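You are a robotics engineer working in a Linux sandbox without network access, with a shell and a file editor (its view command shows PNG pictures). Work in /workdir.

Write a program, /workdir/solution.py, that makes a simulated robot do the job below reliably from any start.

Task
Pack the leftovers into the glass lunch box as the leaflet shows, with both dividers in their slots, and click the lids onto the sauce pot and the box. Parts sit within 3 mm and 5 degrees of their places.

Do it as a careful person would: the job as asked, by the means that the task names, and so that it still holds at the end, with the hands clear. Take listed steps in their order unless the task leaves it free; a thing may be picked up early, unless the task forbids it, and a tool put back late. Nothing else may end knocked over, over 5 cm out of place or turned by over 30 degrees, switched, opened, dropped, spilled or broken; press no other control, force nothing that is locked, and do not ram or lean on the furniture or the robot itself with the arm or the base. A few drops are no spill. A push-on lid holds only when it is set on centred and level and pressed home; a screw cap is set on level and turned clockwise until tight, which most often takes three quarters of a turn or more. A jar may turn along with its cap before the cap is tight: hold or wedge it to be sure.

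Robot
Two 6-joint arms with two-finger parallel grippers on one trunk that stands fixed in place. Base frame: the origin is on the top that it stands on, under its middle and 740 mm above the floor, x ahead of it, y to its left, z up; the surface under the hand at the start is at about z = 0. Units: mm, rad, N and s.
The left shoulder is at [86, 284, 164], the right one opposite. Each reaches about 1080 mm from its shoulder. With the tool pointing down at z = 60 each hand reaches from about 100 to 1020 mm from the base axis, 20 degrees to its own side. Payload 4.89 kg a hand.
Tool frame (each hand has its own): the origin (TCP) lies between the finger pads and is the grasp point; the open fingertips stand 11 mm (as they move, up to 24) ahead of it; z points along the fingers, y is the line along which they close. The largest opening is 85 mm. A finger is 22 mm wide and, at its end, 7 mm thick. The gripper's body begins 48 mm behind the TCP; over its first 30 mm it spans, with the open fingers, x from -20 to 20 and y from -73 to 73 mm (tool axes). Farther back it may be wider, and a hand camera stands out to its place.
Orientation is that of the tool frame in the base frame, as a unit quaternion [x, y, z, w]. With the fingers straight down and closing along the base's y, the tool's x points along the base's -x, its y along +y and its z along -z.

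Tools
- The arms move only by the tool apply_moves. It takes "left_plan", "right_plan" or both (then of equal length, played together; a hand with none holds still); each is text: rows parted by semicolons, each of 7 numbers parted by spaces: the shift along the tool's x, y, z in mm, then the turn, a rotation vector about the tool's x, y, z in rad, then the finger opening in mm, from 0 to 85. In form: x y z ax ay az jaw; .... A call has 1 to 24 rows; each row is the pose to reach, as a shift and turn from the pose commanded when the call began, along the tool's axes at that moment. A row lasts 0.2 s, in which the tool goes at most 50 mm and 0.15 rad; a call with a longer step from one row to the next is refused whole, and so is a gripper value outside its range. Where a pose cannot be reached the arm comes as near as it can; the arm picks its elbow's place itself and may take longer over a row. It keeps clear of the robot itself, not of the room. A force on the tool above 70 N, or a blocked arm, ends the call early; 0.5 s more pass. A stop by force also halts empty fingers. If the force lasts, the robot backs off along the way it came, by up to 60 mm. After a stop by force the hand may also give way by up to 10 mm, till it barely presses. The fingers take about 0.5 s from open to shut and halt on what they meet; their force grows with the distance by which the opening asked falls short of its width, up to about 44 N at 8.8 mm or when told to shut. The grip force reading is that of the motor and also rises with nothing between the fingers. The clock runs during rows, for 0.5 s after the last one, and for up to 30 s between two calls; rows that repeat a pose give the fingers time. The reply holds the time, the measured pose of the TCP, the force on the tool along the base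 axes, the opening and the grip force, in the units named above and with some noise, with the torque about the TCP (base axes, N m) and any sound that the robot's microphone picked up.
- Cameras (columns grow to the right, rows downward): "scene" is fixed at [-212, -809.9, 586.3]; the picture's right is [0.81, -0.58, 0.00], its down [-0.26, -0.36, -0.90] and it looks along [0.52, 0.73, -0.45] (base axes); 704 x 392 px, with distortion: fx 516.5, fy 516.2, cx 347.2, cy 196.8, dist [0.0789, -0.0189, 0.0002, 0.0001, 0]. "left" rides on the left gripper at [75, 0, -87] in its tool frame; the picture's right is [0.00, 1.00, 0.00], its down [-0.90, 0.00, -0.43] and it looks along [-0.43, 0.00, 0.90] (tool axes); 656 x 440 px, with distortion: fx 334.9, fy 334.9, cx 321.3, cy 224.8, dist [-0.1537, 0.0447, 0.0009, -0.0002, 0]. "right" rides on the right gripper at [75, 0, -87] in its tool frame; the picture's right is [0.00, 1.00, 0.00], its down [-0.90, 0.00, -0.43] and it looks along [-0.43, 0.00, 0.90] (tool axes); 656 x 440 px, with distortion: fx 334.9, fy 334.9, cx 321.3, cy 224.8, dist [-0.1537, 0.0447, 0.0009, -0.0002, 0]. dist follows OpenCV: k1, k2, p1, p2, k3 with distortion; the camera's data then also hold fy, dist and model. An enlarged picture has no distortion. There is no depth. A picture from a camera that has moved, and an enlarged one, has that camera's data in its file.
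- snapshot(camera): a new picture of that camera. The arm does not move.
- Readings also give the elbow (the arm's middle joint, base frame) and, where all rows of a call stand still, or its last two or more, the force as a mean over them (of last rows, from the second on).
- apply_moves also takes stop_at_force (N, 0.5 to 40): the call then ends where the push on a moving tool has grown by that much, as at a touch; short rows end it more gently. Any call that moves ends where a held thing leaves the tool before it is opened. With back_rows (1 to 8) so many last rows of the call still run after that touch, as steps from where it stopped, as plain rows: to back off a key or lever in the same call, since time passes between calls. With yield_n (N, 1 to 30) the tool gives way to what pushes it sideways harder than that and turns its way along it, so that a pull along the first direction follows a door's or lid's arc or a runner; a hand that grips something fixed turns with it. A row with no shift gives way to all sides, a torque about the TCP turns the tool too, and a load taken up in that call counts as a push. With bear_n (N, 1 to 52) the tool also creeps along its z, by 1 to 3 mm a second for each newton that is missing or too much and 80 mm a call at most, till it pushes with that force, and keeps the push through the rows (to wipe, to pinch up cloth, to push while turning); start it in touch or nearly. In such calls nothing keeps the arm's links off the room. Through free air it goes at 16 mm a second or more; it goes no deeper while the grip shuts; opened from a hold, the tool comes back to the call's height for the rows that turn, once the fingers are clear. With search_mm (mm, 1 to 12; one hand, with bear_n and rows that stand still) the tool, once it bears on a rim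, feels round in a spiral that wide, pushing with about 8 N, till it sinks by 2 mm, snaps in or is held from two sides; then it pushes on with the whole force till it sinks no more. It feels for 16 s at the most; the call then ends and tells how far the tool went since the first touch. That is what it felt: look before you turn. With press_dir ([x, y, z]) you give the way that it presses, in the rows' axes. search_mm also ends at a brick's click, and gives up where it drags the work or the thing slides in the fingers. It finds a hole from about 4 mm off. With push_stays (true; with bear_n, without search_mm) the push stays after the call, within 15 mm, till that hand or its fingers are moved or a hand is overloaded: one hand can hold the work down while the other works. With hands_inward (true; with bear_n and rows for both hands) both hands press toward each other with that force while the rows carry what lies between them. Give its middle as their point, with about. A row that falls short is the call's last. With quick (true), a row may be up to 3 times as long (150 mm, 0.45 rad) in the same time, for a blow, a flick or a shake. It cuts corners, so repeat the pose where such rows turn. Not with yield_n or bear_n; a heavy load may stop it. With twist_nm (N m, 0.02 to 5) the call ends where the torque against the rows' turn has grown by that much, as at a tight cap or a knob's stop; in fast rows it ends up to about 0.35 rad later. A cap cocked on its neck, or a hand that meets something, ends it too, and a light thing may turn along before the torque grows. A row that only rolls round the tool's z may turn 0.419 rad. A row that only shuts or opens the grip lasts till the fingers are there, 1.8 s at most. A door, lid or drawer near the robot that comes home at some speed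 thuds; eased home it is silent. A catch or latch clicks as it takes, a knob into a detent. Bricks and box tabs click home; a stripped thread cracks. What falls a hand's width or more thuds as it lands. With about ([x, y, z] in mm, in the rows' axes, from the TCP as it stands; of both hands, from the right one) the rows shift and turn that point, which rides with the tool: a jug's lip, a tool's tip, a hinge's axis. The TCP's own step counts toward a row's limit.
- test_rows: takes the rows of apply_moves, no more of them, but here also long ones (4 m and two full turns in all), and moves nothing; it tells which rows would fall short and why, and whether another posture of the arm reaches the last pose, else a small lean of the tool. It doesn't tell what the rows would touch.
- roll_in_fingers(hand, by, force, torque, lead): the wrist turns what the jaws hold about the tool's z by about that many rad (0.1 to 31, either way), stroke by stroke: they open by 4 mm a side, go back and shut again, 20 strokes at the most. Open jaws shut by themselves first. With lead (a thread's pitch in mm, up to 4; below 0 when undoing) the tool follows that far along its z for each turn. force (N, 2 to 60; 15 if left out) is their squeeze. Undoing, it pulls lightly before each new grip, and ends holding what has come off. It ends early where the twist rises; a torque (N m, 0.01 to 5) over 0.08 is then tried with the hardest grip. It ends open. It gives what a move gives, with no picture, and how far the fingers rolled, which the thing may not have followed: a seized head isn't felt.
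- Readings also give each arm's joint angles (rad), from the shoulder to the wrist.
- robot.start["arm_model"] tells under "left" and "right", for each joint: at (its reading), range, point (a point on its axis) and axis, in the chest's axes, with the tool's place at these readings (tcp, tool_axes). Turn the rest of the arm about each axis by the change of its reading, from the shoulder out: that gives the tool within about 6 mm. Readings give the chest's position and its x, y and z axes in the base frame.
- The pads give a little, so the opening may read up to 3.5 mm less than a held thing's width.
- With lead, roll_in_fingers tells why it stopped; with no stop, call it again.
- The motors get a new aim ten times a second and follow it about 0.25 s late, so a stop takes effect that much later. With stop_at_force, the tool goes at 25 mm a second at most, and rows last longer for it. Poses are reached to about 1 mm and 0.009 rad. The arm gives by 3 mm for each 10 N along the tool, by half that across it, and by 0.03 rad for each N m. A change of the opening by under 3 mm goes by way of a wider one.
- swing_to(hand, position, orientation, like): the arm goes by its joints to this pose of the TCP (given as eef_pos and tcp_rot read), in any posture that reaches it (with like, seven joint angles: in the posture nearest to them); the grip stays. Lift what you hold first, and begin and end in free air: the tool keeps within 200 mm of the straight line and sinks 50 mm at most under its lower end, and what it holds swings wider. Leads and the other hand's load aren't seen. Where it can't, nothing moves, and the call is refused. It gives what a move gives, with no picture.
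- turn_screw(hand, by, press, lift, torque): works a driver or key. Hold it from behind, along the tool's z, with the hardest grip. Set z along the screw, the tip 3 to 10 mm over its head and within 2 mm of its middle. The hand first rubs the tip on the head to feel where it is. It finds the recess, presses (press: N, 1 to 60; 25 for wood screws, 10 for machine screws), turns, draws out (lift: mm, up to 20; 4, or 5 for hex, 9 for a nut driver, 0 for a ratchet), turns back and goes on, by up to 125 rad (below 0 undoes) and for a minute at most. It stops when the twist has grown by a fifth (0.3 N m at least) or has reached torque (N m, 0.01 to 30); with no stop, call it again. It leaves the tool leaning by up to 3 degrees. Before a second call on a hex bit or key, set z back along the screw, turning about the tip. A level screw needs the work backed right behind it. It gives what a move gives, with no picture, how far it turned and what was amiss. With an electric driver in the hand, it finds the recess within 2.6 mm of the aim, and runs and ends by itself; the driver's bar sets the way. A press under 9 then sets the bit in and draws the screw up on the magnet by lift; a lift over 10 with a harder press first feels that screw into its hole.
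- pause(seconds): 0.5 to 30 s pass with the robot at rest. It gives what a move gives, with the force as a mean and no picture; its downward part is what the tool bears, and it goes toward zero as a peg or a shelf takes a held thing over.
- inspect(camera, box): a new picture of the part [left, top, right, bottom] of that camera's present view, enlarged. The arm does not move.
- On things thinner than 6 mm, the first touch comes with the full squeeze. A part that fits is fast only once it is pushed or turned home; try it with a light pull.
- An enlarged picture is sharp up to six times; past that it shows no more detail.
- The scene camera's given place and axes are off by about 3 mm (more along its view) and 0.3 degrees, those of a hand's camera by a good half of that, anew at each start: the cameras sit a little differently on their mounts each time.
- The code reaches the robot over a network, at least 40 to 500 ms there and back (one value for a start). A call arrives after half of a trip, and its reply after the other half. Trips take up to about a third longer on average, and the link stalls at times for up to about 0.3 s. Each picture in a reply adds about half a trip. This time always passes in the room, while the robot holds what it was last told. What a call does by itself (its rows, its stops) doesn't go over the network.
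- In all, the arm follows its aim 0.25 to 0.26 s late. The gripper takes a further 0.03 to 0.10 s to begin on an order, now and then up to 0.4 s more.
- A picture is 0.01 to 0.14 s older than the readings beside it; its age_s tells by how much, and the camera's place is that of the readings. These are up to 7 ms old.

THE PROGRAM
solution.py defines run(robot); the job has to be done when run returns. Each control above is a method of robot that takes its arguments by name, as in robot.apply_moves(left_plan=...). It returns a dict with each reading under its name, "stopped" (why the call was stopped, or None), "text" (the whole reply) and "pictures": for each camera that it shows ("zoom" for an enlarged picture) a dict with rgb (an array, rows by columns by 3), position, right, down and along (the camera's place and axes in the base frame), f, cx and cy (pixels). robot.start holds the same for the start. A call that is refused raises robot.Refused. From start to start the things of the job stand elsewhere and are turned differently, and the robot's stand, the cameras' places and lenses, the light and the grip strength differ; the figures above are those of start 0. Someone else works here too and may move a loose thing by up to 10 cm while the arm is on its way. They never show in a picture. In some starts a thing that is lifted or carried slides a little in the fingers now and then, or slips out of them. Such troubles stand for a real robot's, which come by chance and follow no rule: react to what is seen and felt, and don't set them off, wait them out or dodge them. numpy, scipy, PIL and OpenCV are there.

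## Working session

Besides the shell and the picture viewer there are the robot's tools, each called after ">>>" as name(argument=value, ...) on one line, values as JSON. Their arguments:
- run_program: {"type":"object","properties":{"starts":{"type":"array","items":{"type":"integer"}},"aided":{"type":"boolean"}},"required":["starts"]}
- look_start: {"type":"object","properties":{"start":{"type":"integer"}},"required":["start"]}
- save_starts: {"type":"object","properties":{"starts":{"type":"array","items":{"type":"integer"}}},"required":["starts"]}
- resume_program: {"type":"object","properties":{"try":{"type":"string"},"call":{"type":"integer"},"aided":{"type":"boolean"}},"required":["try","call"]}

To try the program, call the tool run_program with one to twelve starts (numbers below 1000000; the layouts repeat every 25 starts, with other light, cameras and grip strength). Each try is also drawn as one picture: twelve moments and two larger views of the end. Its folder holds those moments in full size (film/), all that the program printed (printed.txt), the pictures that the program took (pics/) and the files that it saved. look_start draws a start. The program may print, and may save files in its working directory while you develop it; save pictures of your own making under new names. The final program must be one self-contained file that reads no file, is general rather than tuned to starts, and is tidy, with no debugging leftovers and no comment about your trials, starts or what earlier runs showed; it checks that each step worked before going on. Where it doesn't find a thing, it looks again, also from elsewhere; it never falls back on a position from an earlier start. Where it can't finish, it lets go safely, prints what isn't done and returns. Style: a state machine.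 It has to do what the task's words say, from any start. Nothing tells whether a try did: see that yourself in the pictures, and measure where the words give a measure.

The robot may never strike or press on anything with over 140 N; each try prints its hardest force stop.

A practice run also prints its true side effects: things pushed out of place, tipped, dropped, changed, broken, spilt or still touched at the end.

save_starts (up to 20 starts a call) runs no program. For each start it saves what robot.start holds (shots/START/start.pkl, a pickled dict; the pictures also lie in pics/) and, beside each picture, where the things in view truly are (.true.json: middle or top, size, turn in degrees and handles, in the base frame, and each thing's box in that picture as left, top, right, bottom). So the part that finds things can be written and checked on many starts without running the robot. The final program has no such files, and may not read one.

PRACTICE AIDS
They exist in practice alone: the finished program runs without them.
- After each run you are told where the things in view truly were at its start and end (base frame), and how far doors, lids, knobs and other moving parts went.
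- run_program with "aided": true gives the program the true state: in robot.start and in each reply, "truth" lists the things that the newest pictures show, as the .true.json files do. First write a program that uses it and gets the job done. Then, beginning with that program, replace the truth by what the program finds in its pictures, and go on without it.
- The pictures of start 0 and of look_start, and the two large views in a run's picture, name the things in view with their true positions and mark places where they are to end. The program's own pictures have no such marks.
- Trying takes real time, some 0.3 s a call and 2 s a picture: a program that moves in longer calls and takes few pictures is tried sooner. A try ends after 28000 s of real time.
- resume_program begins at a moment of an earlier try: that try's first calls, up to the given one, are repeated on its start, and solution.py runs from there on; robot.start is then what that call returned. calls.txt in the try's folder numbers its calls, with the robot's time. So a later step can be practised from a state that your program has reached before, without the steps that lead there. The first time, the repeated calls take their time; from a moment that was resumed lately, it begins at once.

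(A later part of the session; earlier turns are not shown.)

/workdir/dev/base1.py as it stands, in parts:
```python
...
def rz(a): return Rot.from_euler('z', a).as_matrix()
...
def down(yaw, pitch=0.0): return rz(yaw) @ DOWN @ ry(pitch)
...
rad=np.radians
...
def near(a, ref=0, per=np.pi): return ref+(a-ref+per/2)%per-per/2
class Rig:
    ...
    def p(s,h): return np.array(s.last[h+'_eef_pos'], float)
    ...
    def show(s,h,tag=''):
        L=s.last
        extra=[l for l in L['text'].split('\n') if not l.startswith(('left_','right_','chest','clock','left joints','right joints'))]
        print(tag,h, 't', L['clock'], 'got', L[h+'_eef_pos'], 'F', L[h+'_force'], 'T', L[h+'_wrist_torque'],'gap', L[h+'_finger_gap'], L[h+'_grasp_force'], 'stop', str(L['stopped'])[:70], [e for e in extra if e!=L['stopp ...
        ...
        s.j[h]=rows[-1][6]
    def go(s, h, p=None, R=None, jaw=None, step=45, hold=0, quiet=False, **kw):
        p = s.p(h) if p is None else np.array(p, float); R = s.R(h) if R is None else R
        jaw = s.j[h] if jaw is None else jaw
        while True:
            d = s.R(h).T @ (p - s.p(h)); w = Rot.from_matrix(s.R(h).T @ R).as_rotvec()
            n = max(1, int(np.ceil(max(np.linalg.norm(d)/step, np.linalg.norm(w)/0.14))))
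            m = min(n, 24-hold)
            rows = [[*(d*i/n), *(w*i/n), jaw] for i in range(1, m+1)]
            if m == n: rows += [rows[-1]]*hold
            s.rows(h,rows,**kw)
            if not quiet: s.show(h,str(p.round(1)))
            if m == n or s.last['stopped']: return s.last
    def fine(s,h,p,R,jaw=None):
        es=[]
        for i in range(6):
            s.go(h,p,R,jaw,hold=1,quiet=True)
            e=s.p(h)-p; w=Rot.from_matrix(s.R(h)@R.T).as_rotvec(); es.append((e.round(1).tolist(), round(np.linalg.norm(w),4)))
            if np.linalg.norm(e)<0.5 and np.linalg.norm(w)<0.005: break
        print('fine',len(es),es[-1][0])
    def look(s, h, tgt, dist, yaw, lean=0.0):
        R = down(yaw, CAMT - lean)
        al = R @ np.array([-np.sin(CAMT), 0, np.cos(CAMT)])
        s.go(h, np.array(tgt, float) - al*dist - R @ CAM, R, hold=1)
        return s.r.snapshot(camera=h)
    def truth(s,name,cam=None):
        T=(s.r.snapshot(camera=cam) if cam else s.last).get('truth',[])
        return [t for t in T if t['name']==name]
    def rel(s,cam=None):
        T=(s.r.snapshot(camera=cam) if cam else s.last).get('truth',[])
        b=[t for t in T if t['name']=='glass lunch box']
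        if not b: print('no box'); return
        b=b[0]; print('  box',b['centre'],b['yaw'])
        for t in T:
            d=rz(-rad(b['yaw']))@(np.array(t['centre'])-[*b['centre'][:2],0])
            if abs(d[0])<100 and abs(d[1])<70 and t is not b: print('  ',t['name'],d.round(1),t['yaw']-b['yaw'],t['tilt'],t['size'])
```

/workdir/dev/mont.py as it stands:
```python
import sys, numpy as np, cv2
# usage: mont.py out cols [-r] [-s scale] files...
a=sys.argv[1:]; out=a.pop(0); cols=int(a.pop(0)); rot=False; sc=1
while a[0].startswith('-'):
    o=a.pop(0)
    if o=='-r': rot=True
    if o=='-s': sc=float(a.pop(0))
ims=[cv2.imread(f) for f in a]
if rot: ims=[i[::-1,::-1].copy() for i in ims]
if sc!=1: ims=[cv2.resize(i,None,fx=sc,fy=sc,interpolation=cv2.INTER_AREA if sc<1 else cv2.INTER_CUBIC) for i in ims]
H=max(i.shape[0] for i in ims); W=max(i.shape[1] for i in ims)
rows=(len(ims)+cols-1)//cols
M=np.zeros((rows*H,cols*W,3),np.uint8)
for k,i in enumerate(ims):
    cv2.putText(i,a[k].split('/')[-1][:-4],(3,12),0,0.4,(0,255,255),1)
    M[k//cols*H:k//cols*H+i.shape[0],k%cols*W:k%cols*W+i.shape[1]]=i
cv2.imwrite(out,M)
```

```bash
cd /workdir; grep -v "^   divider\|^  box" runs/008_start1/printed.txt | sed "s/hardest press of base, trunk or arm so far/HP/; s/stops so far/SS/; s/'size': \[[^]]*\], //g; s/'name': //g; s/: the force on the tool changed by as mu//; s/ T \[[^]]*\]//" | head -150 | cut -c1-230 | grep -v "^left_\|^right_"
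```

```text
[509. 404. 130.] left t 67.0 got [508.3, 406.5, 132.8] F [0.5, 0.3, 0.9] gap 50.2 0.1 stop None []
fine 6 [1.2, -0.1, 0.3]
[510.2 403.9  41. ] left t 75.5 got [510.2, 403.8, 41.2] F [-0.2, -0.8, -0.5] gap 33.6 10.1 stop None []
[509. 404. 130.] left t 77.5 got [509.4, 405.1, 131.4] F [-0.3, -0.4, -0.7] gap 33.6 9.7 stop None []
[{'meatball', 'centre': [509.0, 405.0, 111.0], 'yaw': -94.0, 'tilt': 1, 'foot_top_z': [95.0, 127.0]}, {'meatball', 'centre': [499.0, 537.0, 16.0], 'yaw': -8.0, 'tilt': 0, 'foot_top_z': [0.0, 32.0]}, {'meatball', 'centre': [441.0, 
[314.4  60.5 130. ] left t 80.5 got [312.3, 60.8, 126.2] F [1.0, -0.2, -0.5] gap 33.6 10.2 stop None []
fine 2 [-0.3, -0.1, 0.2]
   meatball [-62.8  39.1  80. ] -185.0 1 [34.0, 32.0, 32.0]
[314.4  60.5  35. ] left t 85.9 got [315.2, 60.3, 65.5] F [0.5, -0.1, 0.0] gap 33.6 9.7 stop stopped in row 11 (left hand)c []
   meatball [-61.8  38.9  45. ] -185.0 1 [34.0, 32.0, 32.0]
[315.2  60.3  65.5] left t 87.5 got [314.7, 60.2, 65.5] F [-2.8, -1.4, 0.3] gap 34.8 0.1 stop None []
   meatball [-61.8  38.9  45. ] -185.0 1 [34.0, 32.0, 32.0]
[314.4  60.5 130. ] left t 89.6 got [315.4, 60.7, 131.2] F [-0.8, 0.8, 1.3] gap 35.9 0.1 stop None []
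   meatball [-62.1  37.9  22. ] -186.0 0 [34.0, 32.0, 32.0]
[441. 453. 130.] left t 92.6 got [442.9, 452.7, 130.4] F [0.0, -0.5, 0.1] gap 49.5 0.0 stop None []
fine 6 [-0.3, -0.6, -0.3]
[440.7 452.4  40.4] left t 101.0 got [440.7, 452.4, 40.3] F [0.5, -0.1, 0.6] gap 33.6 9.5 stop None []
[441. 453. 130.] left t 102.8 got [441.6, 453.0, 130.5] F [0.6, 0.0, -0.8] gap 33.6 9.3 stop None []
[{'meatball', 'centre': [313.0, 60.0, 22.0], 'yaw': -173.0, 'tilt': 0, 'foot_top_z': [6.0, 38.0]}, {'meatball', 'centre': [499.0, 537.0, 16.0], 'yaw': -8.0, 'tilt': 0, 'foot_top_z': [0.0, 32.0]}, {'meatball', 'centre': [442.0, 453
[331.8 -14.6 130. ] left t 106.2 got [330.9, -12.7, 131.4] F [-1.4, 0.4, 0.0] gap 33.6 10.0 stop None []
fine 6 [-0.4, -0.4, 0.2]
   meatball [-62.1  37.9  22. ] -186.0 0 [34.0, 32.0, 32.0]
   meatball [-61.6 -40.2  81. ] -104.0 3 [34.0, 32.0, 32.0]
[331.8 -14.6  35. ] left t 115.7 got [333.5, -15.5, 72.2] F [0.3, -0.4, 0.6] gap 33.6 10.2 stop stopped in row 9 (left hand)ch []
   meatball [-62.1  37.9  22. ] -186.0 0 [34.0, 32.0, 32.0]
   meatball [-58.7 -40.8  53. ] -104.0 3 [34.0, 32.0, 32.0]
[333.5 -15.5  72.2] left t 117.3 got [333.0, -14.8, 72.2] F [0.8, -1.0, -0.8] gap 35.7 0.1 stop None []
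   meatball [-62.1  37.9  22. ] -186.0 0 [34.0, 32.0, 32.0]
   meatball [-54.6 -40.8  22. ] -102.0 0 [34.0, 32.0, 32.0]
[331.8 -14.6 130. ] left t 119.2 got [331.3, -14.9, 130.0] F [0.3, -0.5, -0.5] gap 35.7 0.1 stop None []
   meatball [-62.1  37.9  22. ] -186.0 0 [34.0, 32.0, 32.0]
   meatball [-54.6 -40.8  22. ] -102.0 0 [34.0, 32.0, 32.0]
[499. 537. 130.] left t 123.9 got [494.6, 518.1, 128.8] F [0.0, 0.4, 0.3] gap 50.4 0.2 stop stopped in row 13 (left hand): the arm was blocked (forearm on somethi ['the left forearm leant on something, up to 42 N', 'HP: 35 N', 'SS
fine 6 [0.8, -3.5, 0.2]
[499.8 533.5  35.9] left t 133.9 got [499.7, 533.5, 35.9] F [0.8, -0.5, 0.1] gap 32.5 8.6 stop None ['the left forearm leant on something, up to 13 N', 'HP: 71 N', 'SS: 7']
[499. 537. 130.] left t 135.5 got [497.2, 531.4, 74.2] F [0.7, -0.2, -0.2] gap 32.5 9.0 stop stopped in row 5 (left hand): the arm was blocked; the commanded pose  ['the left forearm leant on something, up to 36 N', 'HP: 71 N', 'S
[{'meatball', 'centre': [313.0, 60.0, 22.0], 'yaw': -173.0, 'tilt': 0, 'foot_top_z': [6.0, 38.0]}, {'meatball', 'centre': [497.0, 531.0, 55.0], 'yaw': -5.0, 'tilt': 6, 'foot_top_z': [37.0, 73.0]}, {'meatball', 'centre': [338.0, -1
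[323.1  22.9 130. ] left t 139.9 got [324.4, 23.9, 128.5] F [1.1, -0.5, 0.0] gap 32.5 8.6 stop None ['the left forearm leant on something, up to 5 N', 'HP: 71 N', 'SS: 8']
fine 6 [-0.8, 0.5, 0.2]
   meatball [-62.1  37.9  22. ] -186.0 0 [34.0, 32.0, 32.0]
   meatball [-61.4   0.8  81. ] -95.0 6 [34.0, 32.0, 32.0]
   meatball [-54.6 -40.8  22. ] -102.0 0 [34.0, 32.0, 32.0]
[323.1  22.9  35. ] left t 150.5 got [321.9, 22.8, 65.7] F [0.2, 0.7, 0.6] gap 32.5 9.2 stop stopped in row 11 (left hand)c ['HP: 71 N', 'SS: 8']
   meatball [-62.1  37.9  22. ] -186.0 0 [34.0, 32.0, 32.0]
   meatball [-61.6  -0.1  46. ] -95.0 6 [34.0, 32.0, 32.0]
   meatball [-54.6 -40.8  22. ] -102.0 0 [34.0, 32.0, 32.0]
[321.9  22.8  65.7] left t 152.2 got [322.0, 23.0, 65.9] F [-2.6, -0.8, -0.1] gap 34.6 0.1 stop None ['HP: 71 N', 'SS: 8']
   meatball [-62.1  37.9  22. ] -186.0 0 [34.0, 32.0, 32.0]
   meatball [-74.5 -11.5  22. ] -67.0 73 [34.0, 32.0, 32.0]
   meatball [-54.6 -40.8  22. ] -102.0 0 [34.0, 32.0, 32.0]
[323.1  22.9 130. ] left t 154.3 got [323.3, 21.9, 130.3] F [0.5, 0.9, 0.6] gap 34.8 0.1 stop None ['HP: 71 N', 'SS: 8']
   meatball [-62.1  37.9  22. ] -186.0 0 [34.0, 32.0, 32.0]
   meatball [-74.5 -11.5  22. ] -67.0 73 [34.0, 32.0, 32.0]
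   meatball [-54.6 -40.8  22. ] -102.0 0 [34.0, 32.0, 32.0]
[166.  61. 130.] left t 157.1 got [166.5, 62.8, 129.3] F [-0.3, 0.3, 0.0] gap 85.4 0.0 stop None ['HP: 71 N', 'SS: 8']
fine 6 [0.4, -0.3, 0.7]
[166.4  60.7  34.7] left t 165.8 got [166.4, 60.7, 34.8] F [-0.3, 0.2, 0.7] gap 76.0 10.2 stop None ['HP: 71 N', 'SS: 8']
[166.  61. 130.] left t 167.9 got [165.7, 60.7, 129.3] F [-0.9, 0.0, -0.4] gap 76.0 9.8 stop None ['HP: 71 N', 'SS: 8']
[384.  37. 130.] left t 170.4 got [383.3, 37.6, 133.3] F [-0.1, 0.7, -0.2] gap 76.0 10.3 stop None ['HP: 71 N', 'SS: 8']
fine 2 [0.0, 0.2, 0.4]
   meatball [-62.1  37.9  22. ] -186.0 0 [34.0, 32.0, 32.0]
   meatball [-74.5 -11.5  22. ] -67.0 73 [34.0, 32.0, 32.0]
   meatball [-54.6 -40.8  22. ] -102.0 0 [34.0, 32.0, 32.0]
   cornbread [ 1.9 -0.4 83. ] -180.0 0 [40.0, 76.0, 34.0]
[384.  37.  30.] left t 177.7 got [382.2, 37.4, 40.3] F [0.1, 0.4, -0.3] gap 76.0 10.1 stop stopped in row 17 (left hand)c ['HP: 71 N', 'SS: 8']
[382.2  37.4  40.3] left t 179.2 got [383.6, 36.9, 40.1] F [-0.7, 0.1, -0.7] gap 82.5 0.0 stop None ['HP: 71 N', 'SS: 8']
[384.  37. 130.] left t 181.7 got [383.5, 36.5, 132.5] F [-0.6, 1.1, -0.1] gap 82.5 0.0 stop None ['HP: 71 N', 'SS: 8']
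   meatball [-62.1  37.9  22. ] -186.0 0 [34.0, 32.0, 32.0]
   meatball [-74.5 -11.5  22. ] -67.0 73 [34.0, 32.0, 32.0]
   meatball [-54.6 -40.8  22. ] -102.0 0 [34.0, 32.0, 32.0]
   cornbread [ 0.  0. 23.] -180.0 0 [40.0, 76.0, 34.0]
[380. 380. 200.] left t 184.3 got [379.4, 383.7, 199.1] F [0.2, -0.2, 0.7] gap 82.5 0.2 stop None ['HP: 71 N', 'SS: 8']
[ 216. -104.  130.] right t 186.7 got [214.0, -103.5, 131.0] F [0.7, -0.6, 0.6] gap 65.3 0.1 stop None ['HP: 71 N', 'SS: 8']
fine 6 [0.3, -0.3, 0.0]
[ 216.3 -104.3   41.3] right t 195.1 got [216.3, -104.3, 41.4] F [-0.2, 0.1, 0.1] gap 42.9 10.2 stop None ['HP: 71 N', 'SS: 8']
[ 216. -104.  130.] right t 197.0 got [214.8, -105.4, 131.0] F [-0.5, 0.0, -1.4] gap 42.9 10.1 stop None ['HP: 71 N', 'SS: 8']
[444.9  51.1 130. ] right t 200.1 got [446.3, 50.5, 128.6] F [-0.3, -0.1, 0.5] gap 42.9 9.9 stop None ['HP: 71 N', 'SS: 8']
fine 6 [-0.3, 0.6, -0.3]
   meatball [-62.1  37.9  22. ] -186.0 0 [34.0, 32.0, 32.0]
   meatball [-74.5 -11.5  22. ] -67.0 73 [34.0, 32.0, 32.0]
   meatball [-54.6 -40.8  22. ] -102.0 0 [34.0, 32.0, 32.0]
   cornbread [ 0.  0. 23.] -180.0 0 [40.0, 76.0, 34.0]
   sauce pot [63.6 -0.3 84. ] 101.0 1 [44.0, 44.0, 36.0]
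[444.9  51.1  35. ] right t 211.4 got [445.6, 50.4, 47.1] F [0.2, 0.4, 1.1] gap 42.9 10.4 stop stopped in row 18 (right hand) ['HP: 71 N', 'SS: 8']
[445.6  50.4  47.1] right t 212.9 got [445.6, 50.5, 47.0] F [0.4, -0.3, 0.0] gap 56.4 0.0 stop None ['HP: 71 N', 'SS: 8']
[444.9  51.1 130. ] right t 215.4 got [445.6, 51.7, 131.1] F [0.3, -1.0, 0.4] gap 56.4 0.0 stop None ['HP: 71 N', 'SS: 8']
   meatball [-62.1  37.9  22. ] -186.0 0 [34.0, 32.0, 32.0]
   meatball [-74.5 -11.5  22. ] -67.0 73 [34.0, 32.0, 32.0]
   meatball [-54.6 -40.8  22. ] -102.0 0 [34.0, 32.0, 32.0]
   cornbread [ 0.  0. 23.] -180.0 0 [40.0, 76.0, 34.0]
   sauce pot [65.3 -1.7 24. ] 102.0 0 [44.0, 44.0, 36.0]
[ 329. -101.  130.] right t 218.8 got [327.8, -100.8, 129.9] F [-0.3, -0.9, 0.1] gap 65.0 0.1 stop None ['HP: 71 N', 'SS: 8']
fine 6 [-0.2, 0.0, 0.2]
[ 328.8 -101.    22. ] right t 227.4 got [328.9, -101.0, 21.9] F [-0.5, -0.5, 0.0] gap 49.7 17.8 stop None ['HP: 71 N', 'SS: 8']
[ 329. -101.  130.] right t 229.7 got [329.6, -100.9, 130.9] F [0.6, 0.6, 0.0] gap 49.7 18.1 stop None ['HP: 71 N', 'SS: 8']
[446.  50. 130.] right t 232.9 got [446.0, 49.6, 129.0] F [-0.1, -0.2, 0.4] gap 49.7 18.5 stop None ['HP: 71 N', 'SS: 8']
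fine 6 [0.0, 0.1, -0.1]
   meatball [-62.1  37.9  22. ] -186.0 0 [34.0, 32.0, 32.0]
   meatball [-74.5 -11.5  22. ] -67.0 73 [34.0, 32.0, 32.0]
   meatball [-54.6 -40.8  22. ] -102.0 0 [34.0, 32.0, 32.0]
   cornbread [ 0.  0. 23.] -180.0 0 [40.0, 76.0, 34.0]
   sauce pot [65.3 -1.7 24. ] 102.0 0 [44.0, 44.0, 36.0]
   sauce pot lid [65.3 -1.7 53. ] 80.0 0 [50.0, 50.0, 11.0]
[446.  50.  45.] right t 242.4 got [446.5, 50.6, 58.4] F [-0.4, 0.9, 0.5] gap 49.7 18.4 stop stopped in row 8 (right hand)c ['HP: 71 N', 'SS: 8']
   meatball [-62.1  37.9  22. ] -186.0 0 [34.0, 32.0, 32.0]
   meatball [-74.5 -11.5  22. ] -67.0 73 [34.0, 32.0, 32.0]
   meatball [-54.6 -40.8  22. ] -102.0 0 [34.0, 32.0, 32.0]
   cornbread [ 0.  0. 23.] -180.0 0 [40.0, 76.0, 34.0]
   sauce pot [66.3 -2.  24. ] 102.0 0 [44.0, 44.0, 36.0]
   sauce pot lid [66.3 -2.  42. ] 80.0 1 [50.0, 50.0, 11.0]
 right t 243.7 got [446.4, 49.9, 58.1] F [-0.7, -0.4, 4.1] gap 49.7 17.9 stop None ['HP: 71 N', 'SS: 8']
   meatball [-62.1  37.9  22. ] -186.0 0 [34.0, 32.0, 32.0]
   meatball [-74.5 -11.5  22. ] -67.0 73 [34.0, 32.0, 32.0]
   meatball [-54.6 -40.8  22. ] -102.0 0 [34.0, 32.0, 32.0]
   cornbread [ 0.  0. 23.] -180.0 0 [40.0, 76.0, 34.0]
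   sauce pot [66.3 -2.  24. ] 102.0 0 [44.0, 44.0, 36.0]
   sauce pot lid [66.3 -2.  42. ] 80.0 0 [50.0, 50.0, 11.0]
 right t 245.0 got [446.7, 50.3, 58.0] F [-1.7, -0.5, 6.9] gap 49.7 18.1 stop None ['HP: 71 N', 'SS: 8']
   meatball [-62.1  37.9  22. ] -186.0 0 [34.0, 32.0, 32.0]
   meatball [-74.5 -11.5  22. ] -67.0 73 [34.0, 32.0, 32.0]
   meatball [-54.6 -40.8  22. ] -102.0 0 [34.0, 32.0, 32.0]
   cornbread [ 0.  0. 23.] -180.0 0 [40.0, 76.0, 34.0]
   sauce pot [66.3 -2.  24. ] 102.0 0 [44.0, 44.0, 36.0]
   sauce pot lid [66.3 -2.  42. ] 80.0 0 [50.0, 50.0, 11.0]
 right t 246.3 got [446.8, 49.9, 57.9] F [-0.9, 1.4, 8.9] gap 49.7 17.9 stop None ['HP: 71 N', 'SS: 8']
   meatball [-62.1  37.9  22. ] -186.0 0 [34.0, 32.0, 32.0]
   meatball [-74.5 -11.5  22. ] -67.0 73 [34.0, 32.0, 32.0]
   meatball [-54.6 -40.8  22. ] -102.0 0 [34.0, 32.0, 32.0]
   cornbread [ 0.  0. 23.] -180.0 0 [40.0, 76.0, 34.0]
   sauce pot [66.3 -2.  24. ] 102.0 0 [44.0, 44.0, 36.0]
   sauce pot lid [66.3 -2.  42. ] 80.0 0 [50.0, 50.0, 11.0]
 right t 247.7 got [446.6, 50.0, 57.0] F [-0.6, -1.0, 10.8] gap 49.7 18.0 stop None ['heard: snap', 'HP: 71 N', 'SS: 8']
   meatball [-62.1  37.9  22. ] -186.0 0 [34.0, 32.0, 32.0]
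   meatball [-74.5 -11.5  22. ] -67.0 73 [34.0, 32.0, 32.0]
   meatball [-54.6 -40.8  22. ] -102.0 0 [34.0, 32.0, 32.0]
   cornbread [ 0.  0. 23.] -180.0 0 [40.0, 76.0, 34.0]
   sauce pot [66.3 -2.  24. ] 102.0 0 [44.0, 44.0, 36.0]
   sauce pot lid [66.3 -2.  41. ] 80.0 0 [50.0, 50.0, 11.0]
 right t 249.0 got [447.1, 50.4, 56.8] F [-2.7, -2.8, 16.3] gap 49.7 18.1 stop None ['HP: 71 N', 'SS: 8']
   meatball [-62.1  37.9  22. ] -186.0 0 [34.0, 32.0, 32.0]
   meatball [-74.5 -11.5  22. ] -67.0 73 [34.0, 32.0, 32.0]
   meatball [-54.6 -40.8  22. ] -102.0 0 [34.0, 32.0, 32.0]
   cornbread [ 0.  0. 23.] -180.0 0 [40.0, 76.0, 34.0]
   sauce pot [66.3 -2.  24. ] 102.0 0 [44.0, 44.0, 36.0]
   sauce pot lid [66.3 -2.  40. ] 80.0 0 [50.0, 50.0, 11.0]
 right t 250.3 got [447.4, 50.8, 55.5] F [-3.9, -2.7, 16.2] gap 49.7 18.4 stop None ['HP: 71 N', 'SS: 8']
   meatball [-62.1  37.9  22. ] -186.0 0 [34.0, 32.0, 32.0]
   meatball [-74.5 -11.5  22. ] -67.0 73 [34.0, 32.0, 32.0]
   meatball [-54.6 -40.8  22. ] -102.0 0 [34.0, 32.0, 32.0]
   cornbread [ 0.  0. 23.] -180.0 0 [40.0, 76.0, 34.0]
```

View /workdir/runs/008_start1/film.png

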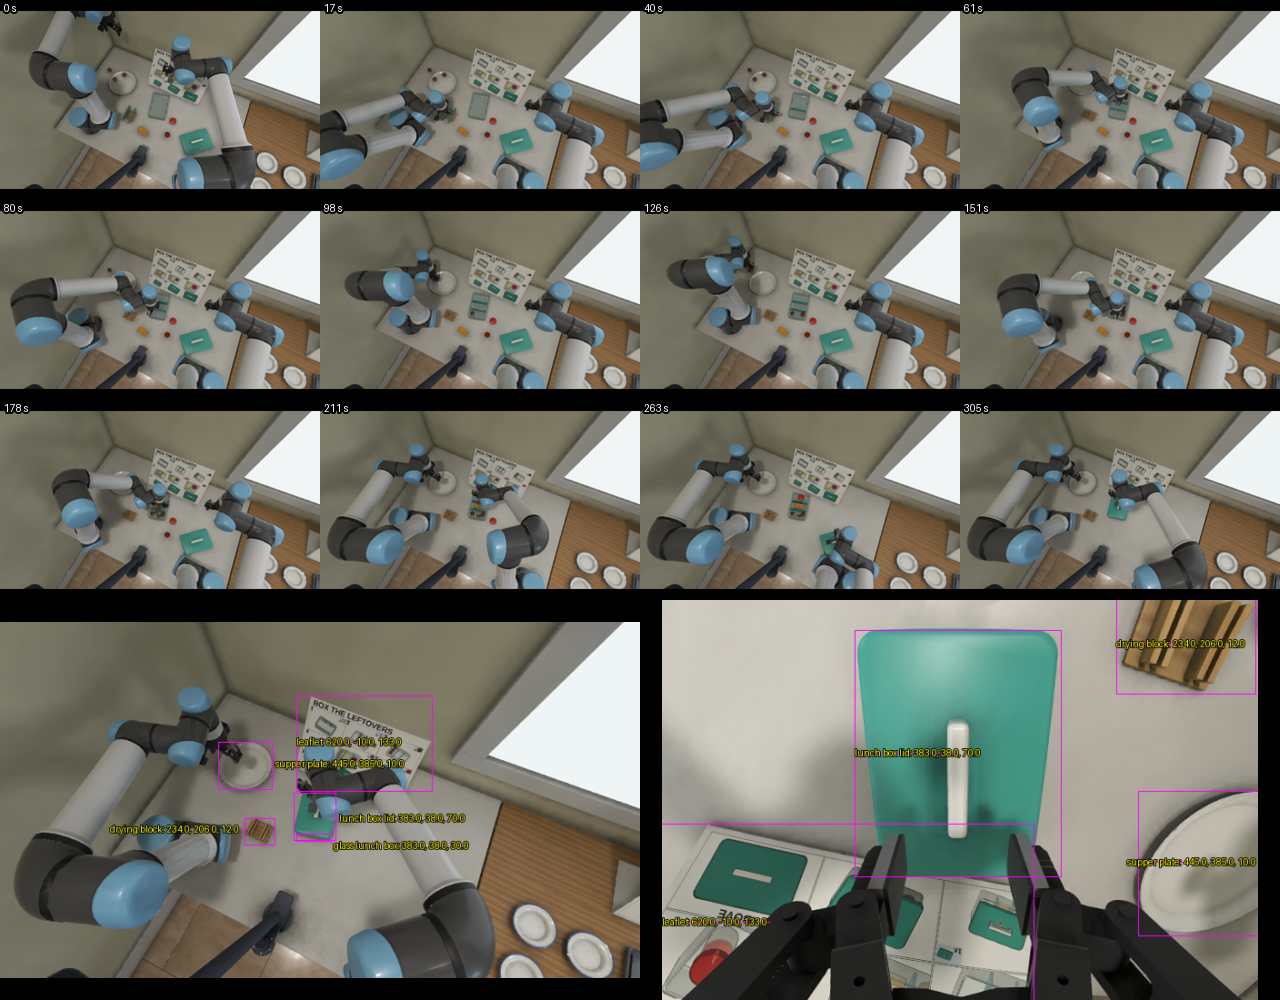

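```bash
cd /workdir; grep -v "^   divider\|^  box\|^   meat\|^   corn" runs/008_start1/printed.txt | sed "s/'hardest press.*//; s/'size': \[[^]]*\], //g; s/'name': //g; s/: the force on the tool changed by as mu//; s/, 'foot.*//" | grep -v "^left_\|^right_" | awk '/t 250.3/{f=1} f' | head -62 | cut -c1-170
```

```text
 right t 250.3 got [447.4, 50.8, 55.5] F [-3.9, -2.7, 16.2] T [-0.04, 0.04, -0.01] gap 49.7 18.4 stop None [
   sauce pot [67.5 -1.2 24. ] 101.0 0 [44.0, 44.0, 36.0]
   sauce pot lid [67.5 -1.2 40. ] 79.0 0 [50.0, 50.0, 11.0]
 right t 251.6 got [447.4, 50.7, 55.4] F [-1.6, 0.3, 18.0] T [0.02, 0.0, 0.03] gap 49.7 17.5 stop None [
   sauce pot [67.5 -1.2 24. ] 101.0 0 [44.0, 44.0, 36.0]
   sauce pot lid [67.5 -1.2 40. ] 79.0 0 [50.0, 50.0, 11.0]
 right t 252.9 got [447.9, 50.9, 53.3] F [-3.7, -3.3, 16.0] T [-0.02, 0.02, -0.01] gap 49.7 17.4 stop None [
   sauce pot [67.5 -1.2 24. ] 101.0 0 [44.0, 44.0, 36.0]
   sauce pot lid [67.5 -1.2 40. ] 79.0 0 [50.0, 50.0, 11.0]
[447.9  50.9  53.3] right t 255.0 got [447.8, 50.9, 53.3] F [0.1, -0.2, -0.5] T [0.01, 0.01, -0.01] gap 60.0 0.0 stop None [
[446.  50. 130.] right t 257.3 got [443.9, 48.8, 121.4] F [-0.8, 0.1, -1.5] T [0.02, 0.03, 0.02] gap 60.0 0.1 stop None [
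   sauce pot [66.5 -1.  24. ] 101.0 0 [44.0, 44.0, 36.0]
   sauce pot lid [66.5 -1.  41. ] 79.0 0 [50.0, 50.0, 11.0]
[ 265. -301.  130.] right t 260.2 got [267.6, -300.8, 127.6] F [0.1, -0.2, 0.2] T [0.04, 0.02, 0.0] gap 44.9 0.1 stop None [
fine 6 [0.8, -0.2, 0.1]
[ 265.8 -301.2   47.9] right t 268.6 got [265.5, -300.8, 47.9] F [0.4, 0.3, 0.1] T [-0.01, 0.01, -0.01] gap 13.7 21.2 stop None [
[ 265. -301.  130.] right t 270.5 got [264.5, -300.4, 130.6] F [-0.2, -0.6, -0.9] T [-0.02, 0.02, 0.01] gap 13.7 20.4 stop None [
[384.  37. 130.] right t 274.2 got [386.1, 35.7, 128.4] F [-0.7, 1.0, -2.5] T [-0.02, -0.03, 0.01] gap 13.7 20.9 stop None [
fine 6 [-0.2, -0.1, -0.1]
   sauce pot [66.5 -1.  24. ] 101.0 0 [44.0, 44.0, 36.0]
   sauce pot lid [66.5 -1.  41. ] 79.0 0 [50.0, 50.0, 11.0]
   lunch box lid [ 1.  -0.2 87. ] 0.0 0 [200.0, 136.0, 41.0]
[384.  37.  90.] right t 283.7 got [383.4, 38.4, 99.5] F [0.0, 0.5, -1.3] T [0.03, -0.04, -0.04] gap 13.7 20.6 stop stopped in row 9 (right hand)c [
   sauce pot [67.5 -1.2 24. ] 101.0 0 [44.0, 44.0, 36.0]
   sauce pot lid [67.5 -1.2 41. ] 79.0 0 [50.0, 50.0, 11.0]
   lunch box lid [ 0.  0. 72.] 0.0 1 [200.0, 136.0, 41.0]
 right t 285.0 got [383.8, 38.4, 99.2] F [-0.4, 0.1, 1.6] T [0.06, -0.18, 0.0] gap 13.7 20.7 stop None [
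[{'lunch box lid', 'centre': [383.0, 38.0, 72.0], 'yaw': 13.0, 'tilt': 1
 right t 286.3 got [383.8, 38.5, 97.9] F [-0.6, -1.1, 3.6] T [0.04, -0.26, 0.01] gap 13.7 21.0 stop None [
[{'lunch box lid', 'centre': [383.0, 38.0, 71.0], 'yaw': 13.0, 'tilt': 0
 right t 287.6 got [383.8, 38.4, 97.8] F [-0.4, -0.9, 5.3] T [0.07, -0.24, -0.03] gap 13.7 21.2 stop None [
[{'lunch box lid', 'centre': [383.0, 38.0, 71.0], 'yaw': 13.0, 'tilt': 0
 right t 288.9 got [383.9, 38.5, 97.7] F [-1.8, -1.1, 10.6] T [0.01, -0.2, -0.01] gap 13.7 21.4 stop None [
[{'lunch box lid', 'centre': [384.0, 38.0, 71.0], 'yaw': 13.0, 'tilt': 0
 right t 290.2 got [384.0, 38.3, 97.6] F [-3.5, -1.1, 11.9] T [-0.03, -0.18, -0.03] gap 13.7 20.3 stop None [
[{'lunch box lid', 'centre': [384.0, 38.0, 71.0], 'yaw': 13.0, 'tilt': 0
 right t 291.6 got [384.2, 38.2, 97.5] F [-4.3, -0.2, 17.8] T [-0.05, -0.07, -0.05] gap 13.7 21.0 stop None [
[{'lunch box lid', 'centre': [384.0, 38.0, 71.0], 'yaw': 13.0, 'tilt': 0
 right t 292.9 got [384.0, 38.0, 96.6] F [-5.6, -1.1, 16.9] T [0.01, -0.02, -0.06] gap 13.7 20.6 stop None ['heard: snap', 
[{'lunch box lid', 'centre': [383.0, 38.0, 70.0], 'yaw': 13.0, 'tilt': 0
 right t 294.2 got [384.0, 38.1, 96.6] F [-4.5, -1.5, 19.5] T [-0.02, 0.03, -0.03] gap 13.7 21.1 stop None [
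[{'lunch box lid', 'centre': [383.0, 38.0, 70.0], 'yaw': 13.0, 'tilt': 0
 right t 295.5 got [384.1, 38.1, 96.6] F [-5.9, -2.1, 25.1] T [-0.08, 0.06, 0.0] gap 13.7 21.4 stop None [
[{'lunch box lid', 'centre': [383.0, 38.0, 70.0], 'yaw': 13.0, 'tilt': 0
 right t 296.8 got [384.4, 38.1, 95.0] F [-3.0, -5.5, 24.1] T [-0.07, 0.1, 0.0] gap 13.7 20.6 stop None [
[{'lunch box lid', 'centre': [383.0, 38.0, 70.0], 'yaw': 13.0, 'tilt': 0
 right t 298.1 got [384.7, 38.3, 93.4] F [-4.0, -4.5, 25.7] T [-0.07, 0.1, -0.03] gap 13.7 20.9 stop None [
[{'lunch box lid', 'centre': [383.0, 38.0, 70.0], 'yaw': 13.0, 'tilt': 0
 right t 299.4 got [385.0, 38.3, 92.1] F [-5.1, -5.8, 24.8] T [-0.1, 0.08, -0.03] gap 13.7 20.7 stop None [
[{'lunch box lid', 'centre': [384.0, 38.0, 70.0], 'yaw': 13.0, 'tilt': 0
clock: 299.4
right joints allow a turn about the tool's z of: [2.443, -3.491]
chest position: [0.0, -0.1, 164.0]
chest axes: [[1.0, 0.0, 0.0003], [0.0, 1.0, 0.0], [-0.0003, 0.0, 1.0]]
hardest press of base, trunk or arm so far: 71 N
stops so far: 8
dict_keys(['stopped', 'text', 'clock', 'left_eef_pos', 'left_tcp_rot', 'left_force', 'left_mean force', 'left_wrist_torque', 'left_finger_gap', 'left_grasp_force', 'left_
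[385.   38.3  92.1] right t 302.2 got [384.9, 38.2, 92.1] F [0.2, -0.2, -0.3] T [0.01, 0.04, -0.02] gap 45.2 0.0 stop None [
[384.  37. 200.] right t 305.1 got [382.5, 36.2, 190.2] F [0.6, -0.2, 0.5] T [-0.02, 0.03, -0.02] gap 45.2 0.0 stop None [
   sauce pot [67.5 -1.2 24. ] 101.0 0 [44.0, 44.0, 36.0]
   sauce pot lid [67.5 -1.2 41. ] 79.0 0 [50.0, 50.0, 11.0]
   lunch box lid [ 0.  0. 70.] 0.0 0 [200.0, 136.0, 41.0]
```

```bash
cd /workdir; python3 - <<'EOF'
s=open('dev/base1.py').read()
s=s.replace("def rel(s,cam=None):","def rel(s,cam=None,only=''):").replace("b=b[0]; print('  box',b['centre'],b['yaw'])","b=b[0]; o='  box %s %s'%(b['centre'][:2],b['yaw'])").replace("and t is not b: print('  ',t['name'],d.round(1),t['yaw']-b['yaw'],t['tilt'],t['size'])","and t is not b and only in t['name']: o+=' | %s %s y%d t%d'%(t['name'][-7:],d.round(1),t['yaw']-b['yaw'],t['tilt'])\n        print(o)").replace("quiet=False","quiet=True").replace("if not quiet: s.show","if not quiet or s.last['stopped']: s.show").replace("print('fine',len(es),es[-1][0])","").replace("range(6)","range(3)")
open('dev/base1.py','w').write(s)
EOF
cat dev/base1.py > solution.py; cat >> solution.py <<'EOF'

def run(robot):
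    g = Rig(robot); h='left'
    b=g.truth('glass lunch box')[0]; B=np.array([*b['centre'][:2],0]); by=rad(b['yaw']); Rb=rz(by)
    for k,(c,sg) in enumerate((([509,404,21],1),([441,453,21],-1))):
        c=np.array(c,float); R=down(0)
        g.go(h,[*c[:2],130],R,50)
        g.fine(h,c+[0,0,22.7-3],R)
        g.go(h,jaw=28,hold=2)
        g.go(h,[*c[:2],130],R,step=15)
        if k==0:
            g.go(h,[350,200,250],R)
            g.look('right', [350,200,240], 260, np.pi/2, np.pi/2)
            for a in (0,-45,-90):
                g.fine(h,[350,200,250],down(rad(a))); g.show(h)
                robot.inspect(camera='right', box=[261,184,381,265])
                if a==0:
                    robot.snapshot(camera='right'); robot.snapshot(camera='left')
            g.go('right',[400,-300,300],down(0))
        R=down(near(by))
        g.go(h,B+Rb@[-62.5,sg*26,130],R)
        g.fine(h,B+Rb@[-62.5,sg*26,100],R)
        g.go(h,B+Rb@[-62.5,sg*26,35],R,step=4,stop_at_force=3)
        g.rel('left','meat')
        g.go(h,jaw=38,hold=2)
        g.rel(None,'meat')
        g.go(h,B+Rb@[-62.5,sg*26,100],R,step=10)
        g.rel(None,'meat')
        if k==0: jaw=0; off=16.5+13
        else: jaw=22; R=down(near(by+np.pi/2,-1)); off=11+12.3
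        g.go(h,B+Rb@[-62.5,sg*(26-off-4),100],R,jaw)
        g.fine(h,B+Rb@[-62.5,sg*(26-off-4),40],R,jaw)
        for y in np.arange(26,42,2):
            g.go(h,B+Rb@[-62.5,sg*(y-off),40],R,jaw,step=1); print(y,(Rb.T@(g.p(h)-B)).round(1),end=''); g.rel(None,'meat')
        g.go(h,B+Rb@[-62.5,sg*(26-off),40],R,jaw,step=3); g.rel(None,'meat')
        g.go(h,B+Rb@[-62.5,sg*(26-off),130],R,jaw)
EOF
```

```text
(no output)
```

>>> resume_program(try="runs/007_start1", call=48, aided=true)

```text
start 1: the program ran to its end; ended at 176 s after 73 calls; force stops 1, the hardest at 70 N; side effects: none; picture: runs/009_start1/film.png
truly, at the start (base frame, mm): glass lunch box middle [384.0, 38.0, 30.0], turned 13.0 degrees; divider middle [233.0, 230.0, 31.0], turned -89.0 degrees; divider middle [234.0, 182.0, 31.0], turned -89.0 degrees; meatball middle [509.0, 404.0, 21.0], turned -94.0 degrees; meatball middle [499.0, 537.0, 16.0], turned -8.0 degrees; meatball middle [441.0, 453.0, 21.0], turned -13.0 degrees; cornbread middle [166.0, 61.0, 17.0], turned 170.0 degrees; sauce pot middle [216.0, -104.0, 18.0], turned 115.0 degrees; sauce pot lid middle [329.0, -101.0, 6.0], turned -177.0 degrees; lunch box lid middle [265.0, -301.0, 21.0], turned -49.0 degrees; leaflet middle [620.0, -10.0, 133.0], turned -90.0 degrees; supper plate middle [445.0, 385.0, 10.0], turned -93.0 degrees
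truly, at the end (base frame, mm): glass lunch box middle [376.0, 35.0, 30.0], turned 13.0 degrees; divider middle [345.0, 29.0, 31.0], turned -167.0 degrees; divider middle [406.0, 41.0, 31.0], turned -167.0 degrees; meatball middle [308.0, 57.0, 22.0], turned -87.0 degrees; meatball middle [499.0, 537.0, 16.0], turned -8.0 degrees; meatball middle [325.0, -10.0, 22.0], turned 2.0 degrees; cornbread middle [166.0, 61.0, 17.0], turned 170.0 degrees; sauce pot middle [216.0, -104.0, 18.0], turned 115.0 degrees; sauce pot lid middle [329.0, -101.0, 6.0], turned -177.0 degrees; lunch box lid middle [265.0, -301.0, 21.0], turned -49.0 degrees; drying block middle [234.0, 206.0, 12.0], turned -89.0 degrees; leaflet middle [620.0, -10.0, 133.0], turned -90.0 degrees; supper plate middle [445.0, 385.0, 10.0], turned -93.0 degrees
25.3  22. ] y-95 t0
28 [-63.2  -1.8  40.5]  box [383.0, 38.0] 12.0 | eatball [-61.1  25.3  22. ] y-95 t0
30 [-62.9   0.6  40.2]  box [383.0, 38.0] 12.0 | eatball [-60.9  26.2  22. ] y-96 t0
32 [-61.8   2.5  40. ]  box [383.0, 38.0] 12.0 | eatball [-60.5  28.2  22. ] y-95 t0
34 [-62.1   3.4  40.1]  box [383.0, 38.0] 12.0 | eatball [-61.2  29.4  22. ] y-96 t0
36 [-62.7   7.5  39. ]  box [383.0, 38.0] 12.0 | eatball [-60.4  33.3  22. ] y-98 t0
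38 [-62.    8.1  40.8]  box [383.0, 38.0] 12.0 | eatball [-60.4  33.3  22. ] y-98 t0
40 [-62.6  10.8  39.4]  box [383.0, 38.0] 12.0 | eatball [-60.8  36.4  22. ] y-100 t0
  box [383.0, 38.0] 12.0 | eatball [-60.8  36.4  22. ] y-100 t0
[329.   -2.4  35. ] left t 150.7 got [329.1, -2.8, 44.9] F [-0.8, 2.2, 2.3] T [-0.11, 0.02, -0.04] gap 33.5 10.3 stop stopped in row 16 (left hand): the force on the tool changed by as muc []
  box [383.0, 38.0] 12.0 | eatball [-61.   35.4  22. ] y-100 t0 | eatball [-61.3 -28.9  25. ] y-12 t2
  box [383.0, 37.0] 13.0 | eatball [-60.3  36.5  22. ] y-100 t0 | eatball [-60.9 -28.   22. ] y-13 t0
  box [383.0, 37.0] 13.0 | eatball [-60.3  36.5  22. ] y-100 t0 | eatball [-60.9 -28.   22. ] y-13 t0
[322.8  24.2  40. ] left t 158.9 got [322.3, 24.3, 43.4] F [0.2, 0.7, 0.9] T [-0.03, -0.01, 0.02] gap 21.8 0.0 stop stopped in row 3 (left hand): the force on the tool passed its limit a ['stops so far: 1, the hardest at 70 N']
26 [-61.   -0.9  42.3]  box [383.0, 37.0] 13.0 | eatball [-60.3  36.5  22. ] y-100 t0 | eatball [-61.1 -29.   22. ] y-13 t0
28 [-62.5  -5.8  42. ]  box [382.0, 34.0] 14.0 | eatball [-60.9  36.8  22. ] y-101 t0 | eatball [-61.8 -28.9  22. ] y-13 t0
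30 [-62.4  -6.3  41.6]  box [382.0, 34.0] 14.0 | eatball [-60.9  36.8  22. ] y-100 t0 | eatball [-61.8 -28.9  22. ] y-13 t0
32 [-62.   -7.5  41.3]  box [382.0, 34.0] 14.0 | eatball [-60.9  36.8  22. ] y-100 t0 | eatball [-61.8 -28.9  22. ] y-13 t0
34 [-62.3 -11.5  41.3]  box [381.0, 31.0] 14.0 | eatball [-60.9  36.8  22. ] y-100 t0 | eatball [-60.1 -30.4  22. ] y-12 t0
36 [-62.2 -11.8  41. ]  box [381.0, 31.0] 14.0 | eatball [-60.9  36.8  22. ] y-100 t0 | eatball [-60.1 -30.4  22. ] y-11 t0
38 [-61.7 -15.2  40.8]  box [381.0, 29.0] 14.0 | eatball [-60.9  36.8  22. ] y-100 t0 | eatball [-59.4 -31.6  22. ] y-11 t0
40 [-62.6 -17.3  40.8]  box [381.0, 27.0] 14.0 | eatball [-60.9  36.8  22. ] y-100 t0 | eatball [-59.4 -31.6  22. ] y-10 t0
  box [379.0, 30.0] 14.0 | eatball [-60.9  36.8  22. ] y-100 t0 | eatball [-59.6 -32.5  22. ] y-11 t0
```

```bash
cd /workdir; cut -c1-200 runs/009_start1/printed.txt | head -20; cd runs/009_start1/pics; ls *.png | tr '\n' ' '; python3 /workdir/dev/mont.py /workdir/pics/m.png 2 -r $(ls *zoom.png) $(ls *right.png | tail -1)
```

```text
 left t 83.8 got [348.6, 199.8, 250.4] F [0.4, -0.4, -0.5] T [-0.01, 0.03, -0.03] gap 33.9 9.5 stop None []
 left t 89.1 got [349.6, 199.7, 249.7] F [-0.2, 0.3, 0.2] T [-0.01, -0.02, 0.01] gap 33.9 9.3 stop None []
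 left t 93.7 got [349.6, 199.5, 249.7] F [0.6, 0.5, 0.0] T [0.04, 0.0, 0.0] gap 33.9 10.2 stop None []
[317.3  48.3  35. ] left t 108.2 got [318.2, 48.1, 43.1] F [0.4, -1.1, 1.5] T [0.05, 0.03, 0.01] gap 33.9 9.8 stop stopped in row 17 (left hand): the force on the tool changed by as muc []
  box [384.0, 37.0] 13.0 | eatball [-60.9  25.3  23. ] y-95 t2
  box [383.0, 38.0] 12.0 | eatball [-61.1  25.3  22. ] y-95 t0
  box [383.0, 38.0] 12.0 | eatball [-61.1  25.3  22. ] y-95 t0
26 [-63.   -2.6  40.3]  box [383.0, 38.0] 12.0 | eatball [-61.1  25.3  22. ] y-95 t0
28 [-63.2  -1.8  40.5]  box [383.0, 38.0] 12.0 | eatball [-61.1  25.3  22. ] y-95 t0
30 [-62.9   0.6  40.2]  box [383.0, 38.0] 12.0 | eatball [-60.9  26.2  22. ] y-96 t0
32 [-61.8   2.5  40. ]  box [383.0, 38.0] 12.0 | eatball [-60.5  28.2  22. ] y-95 t0
34 [-62.1   3.4  40.1]  box [383.0, 38.0] 12.0 | eatball [-61.2  29.4  22. ] y-96 t0
36 [-62.7   7.5  39. ]  box [383.0, 38.0] 12.0 | eatball [-60.4  33.3  22. ] y-98 t0
38 [-62.    8.1  40.8]  box [383.0, 38.0] 12.0 | eatball [-60.4  33.3  22. ] y-98 t0
40 [-62.6  10.8  39.4]  box [383.0, 38.0] 12.0 | eatball [-60.8  36.4  22. ] y-100 t0
  box [383.0, 38.0] 12.0 | eatball [-60.8  36.4  22. ] y-100 t0
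[329.   -2.4  35. ] left t 150.7 got [329.1, -2.8, 44.9] F [-0.8, 2.2, 2.3] T [-0.11, 0.02, -0.04] gap 33.5 10.3 stop stopped in row 16 (left hand): the force on the tool changed by as muc []
  box [383.0, 38.0] 12.0 | eatball [-61.   35.4  22. ] y-100 t0 | eatball [-61.3 -28.9  25. ] y-12 t2
  box [383.0, 37.0] 13.0 | eatball [-60.3  36.5  22. ] y-100 t0 | eatball [-60.9 -28.   22. ] y-13 t0
  box [383.0, 37.0] 13.0 | eatball [-60.3  36.5  22. ] y-100 t0 | eatball [-60.9 -28.   22. ] y-13 t0
060_left.png 071_right.png 076_zoom.png 077_right.png 078_left.png 083_zoom.png 088_zoom.png 097_left.png 129_left.png 
```

View /workdir/pics/m.png

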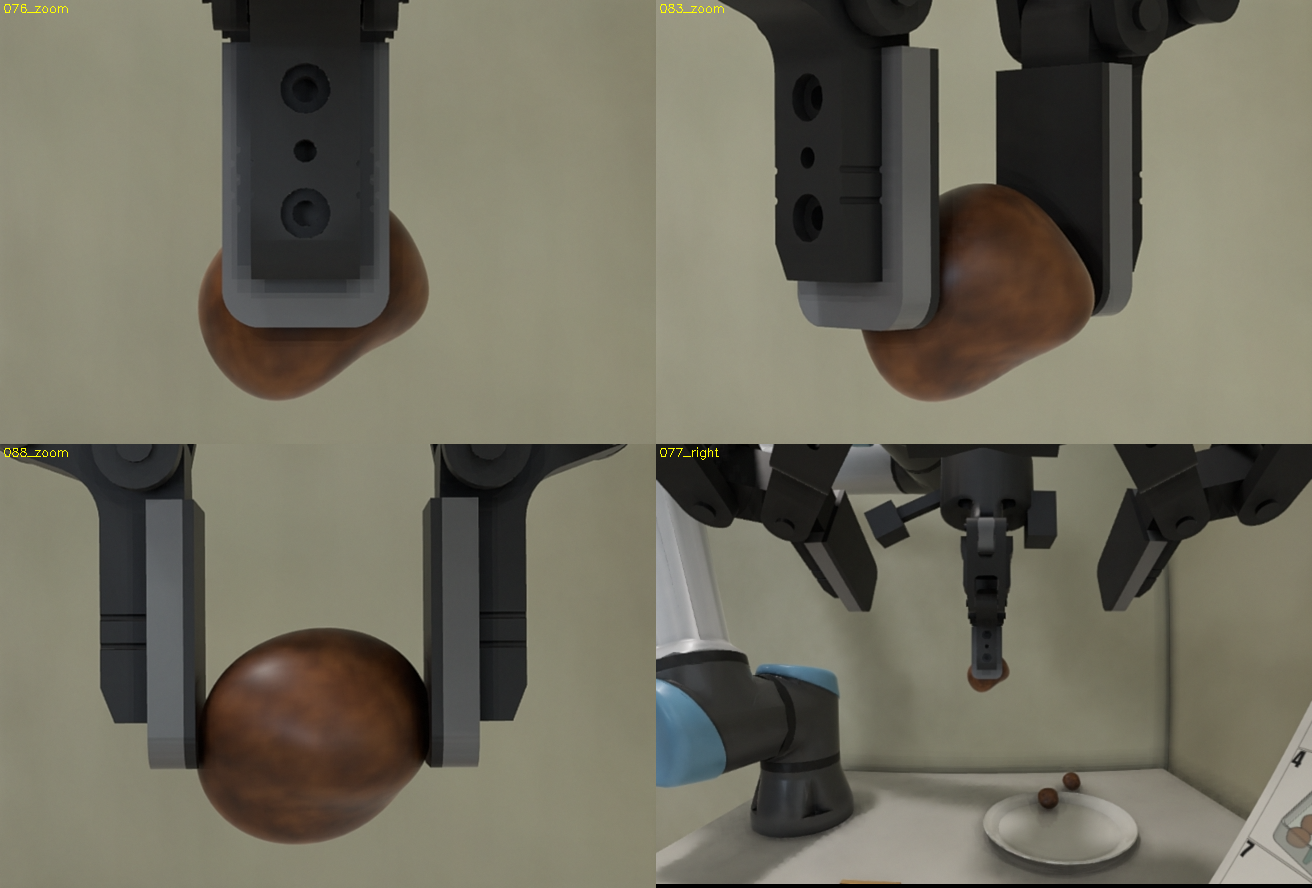

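```bash
cd /workdir; cat dev/base1.py > solution.py; cat >> solution.py <<'EOF'

def run(robot):
    g = Rig(robot); h='left'
    def ball(): 
        t=min(g.truth('meatball'),key=lambda t:np.linalg.norm(np.array(t['centre'][:2])-g.p(h)[:2])); return t
    c=np.array([441,453,21.]); R=down(0)
    g.go(h,[*c[:2],130],R,50)
    g.fine(h,c+[0,0,22.7-6],R)
    g.go(h,jaw=28,hold=2)
    g.go(h,[*c[:2],80],R,step=15)
    c=np.array([400,200,16.])
    g.go(h,[*c[:2],80],R)
    g.go(h,[*c[:2],25],R,step=4,stop_at_force=3)
    g.go(h,jaw=45,hold=2)
    robot.snapshot(camera='left')
    for a,dz in ((0,-6),(-15,-6),(-30,-6),(-45,-6),(-60,-6),(-75,-6),(-90,-6),(-105,-6),(0,-12),(0,-2),(0,0),(0,2),(0,4),(0,7)):
        t=ball(); c=np.array(t['centre']); R=down(rad(a))
        g.fine(h,c+[0,0,22.7+dz],R)
        g.go(h,jaw=27,hold=2); t=ball()
        print(a,round(g.p(h)[2]-38.7,1),g.last['left_finger_gap'],g.last['left_grasp_force'],t['centre'],t['yaw']-a,t['tilt'])
        g.go(h,jaw=45,hold=1)
    R=down(0)
    for d,f in (([6,0,0],1),([0,6,0],1),([-6,-6,0],2)):
        t=ball(); c=np.array(t['centre'])
        g.go(h,[*c[:2],75],R); g.fine(h,[*c[:2],68],R,0)
        g.go(h,[*c[:2],45],R,step=1,stop_at_force=2); t=ball(); print(t['centre'],t['yaw'],t['tilt'])
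        g.go(h,g.p(h)+d,R,step=1,bear_n=f); g.show(h); t=ball(); print(d,t['centre'],t['yaw'],t['tilt'])
        g.go(h,g.p(h)+[0,0,15],R,step=5,hold=3); t=ball(); print(t['centre'],t['yaw'],t['tilt'])
EOF
```

```text
(no output)
```

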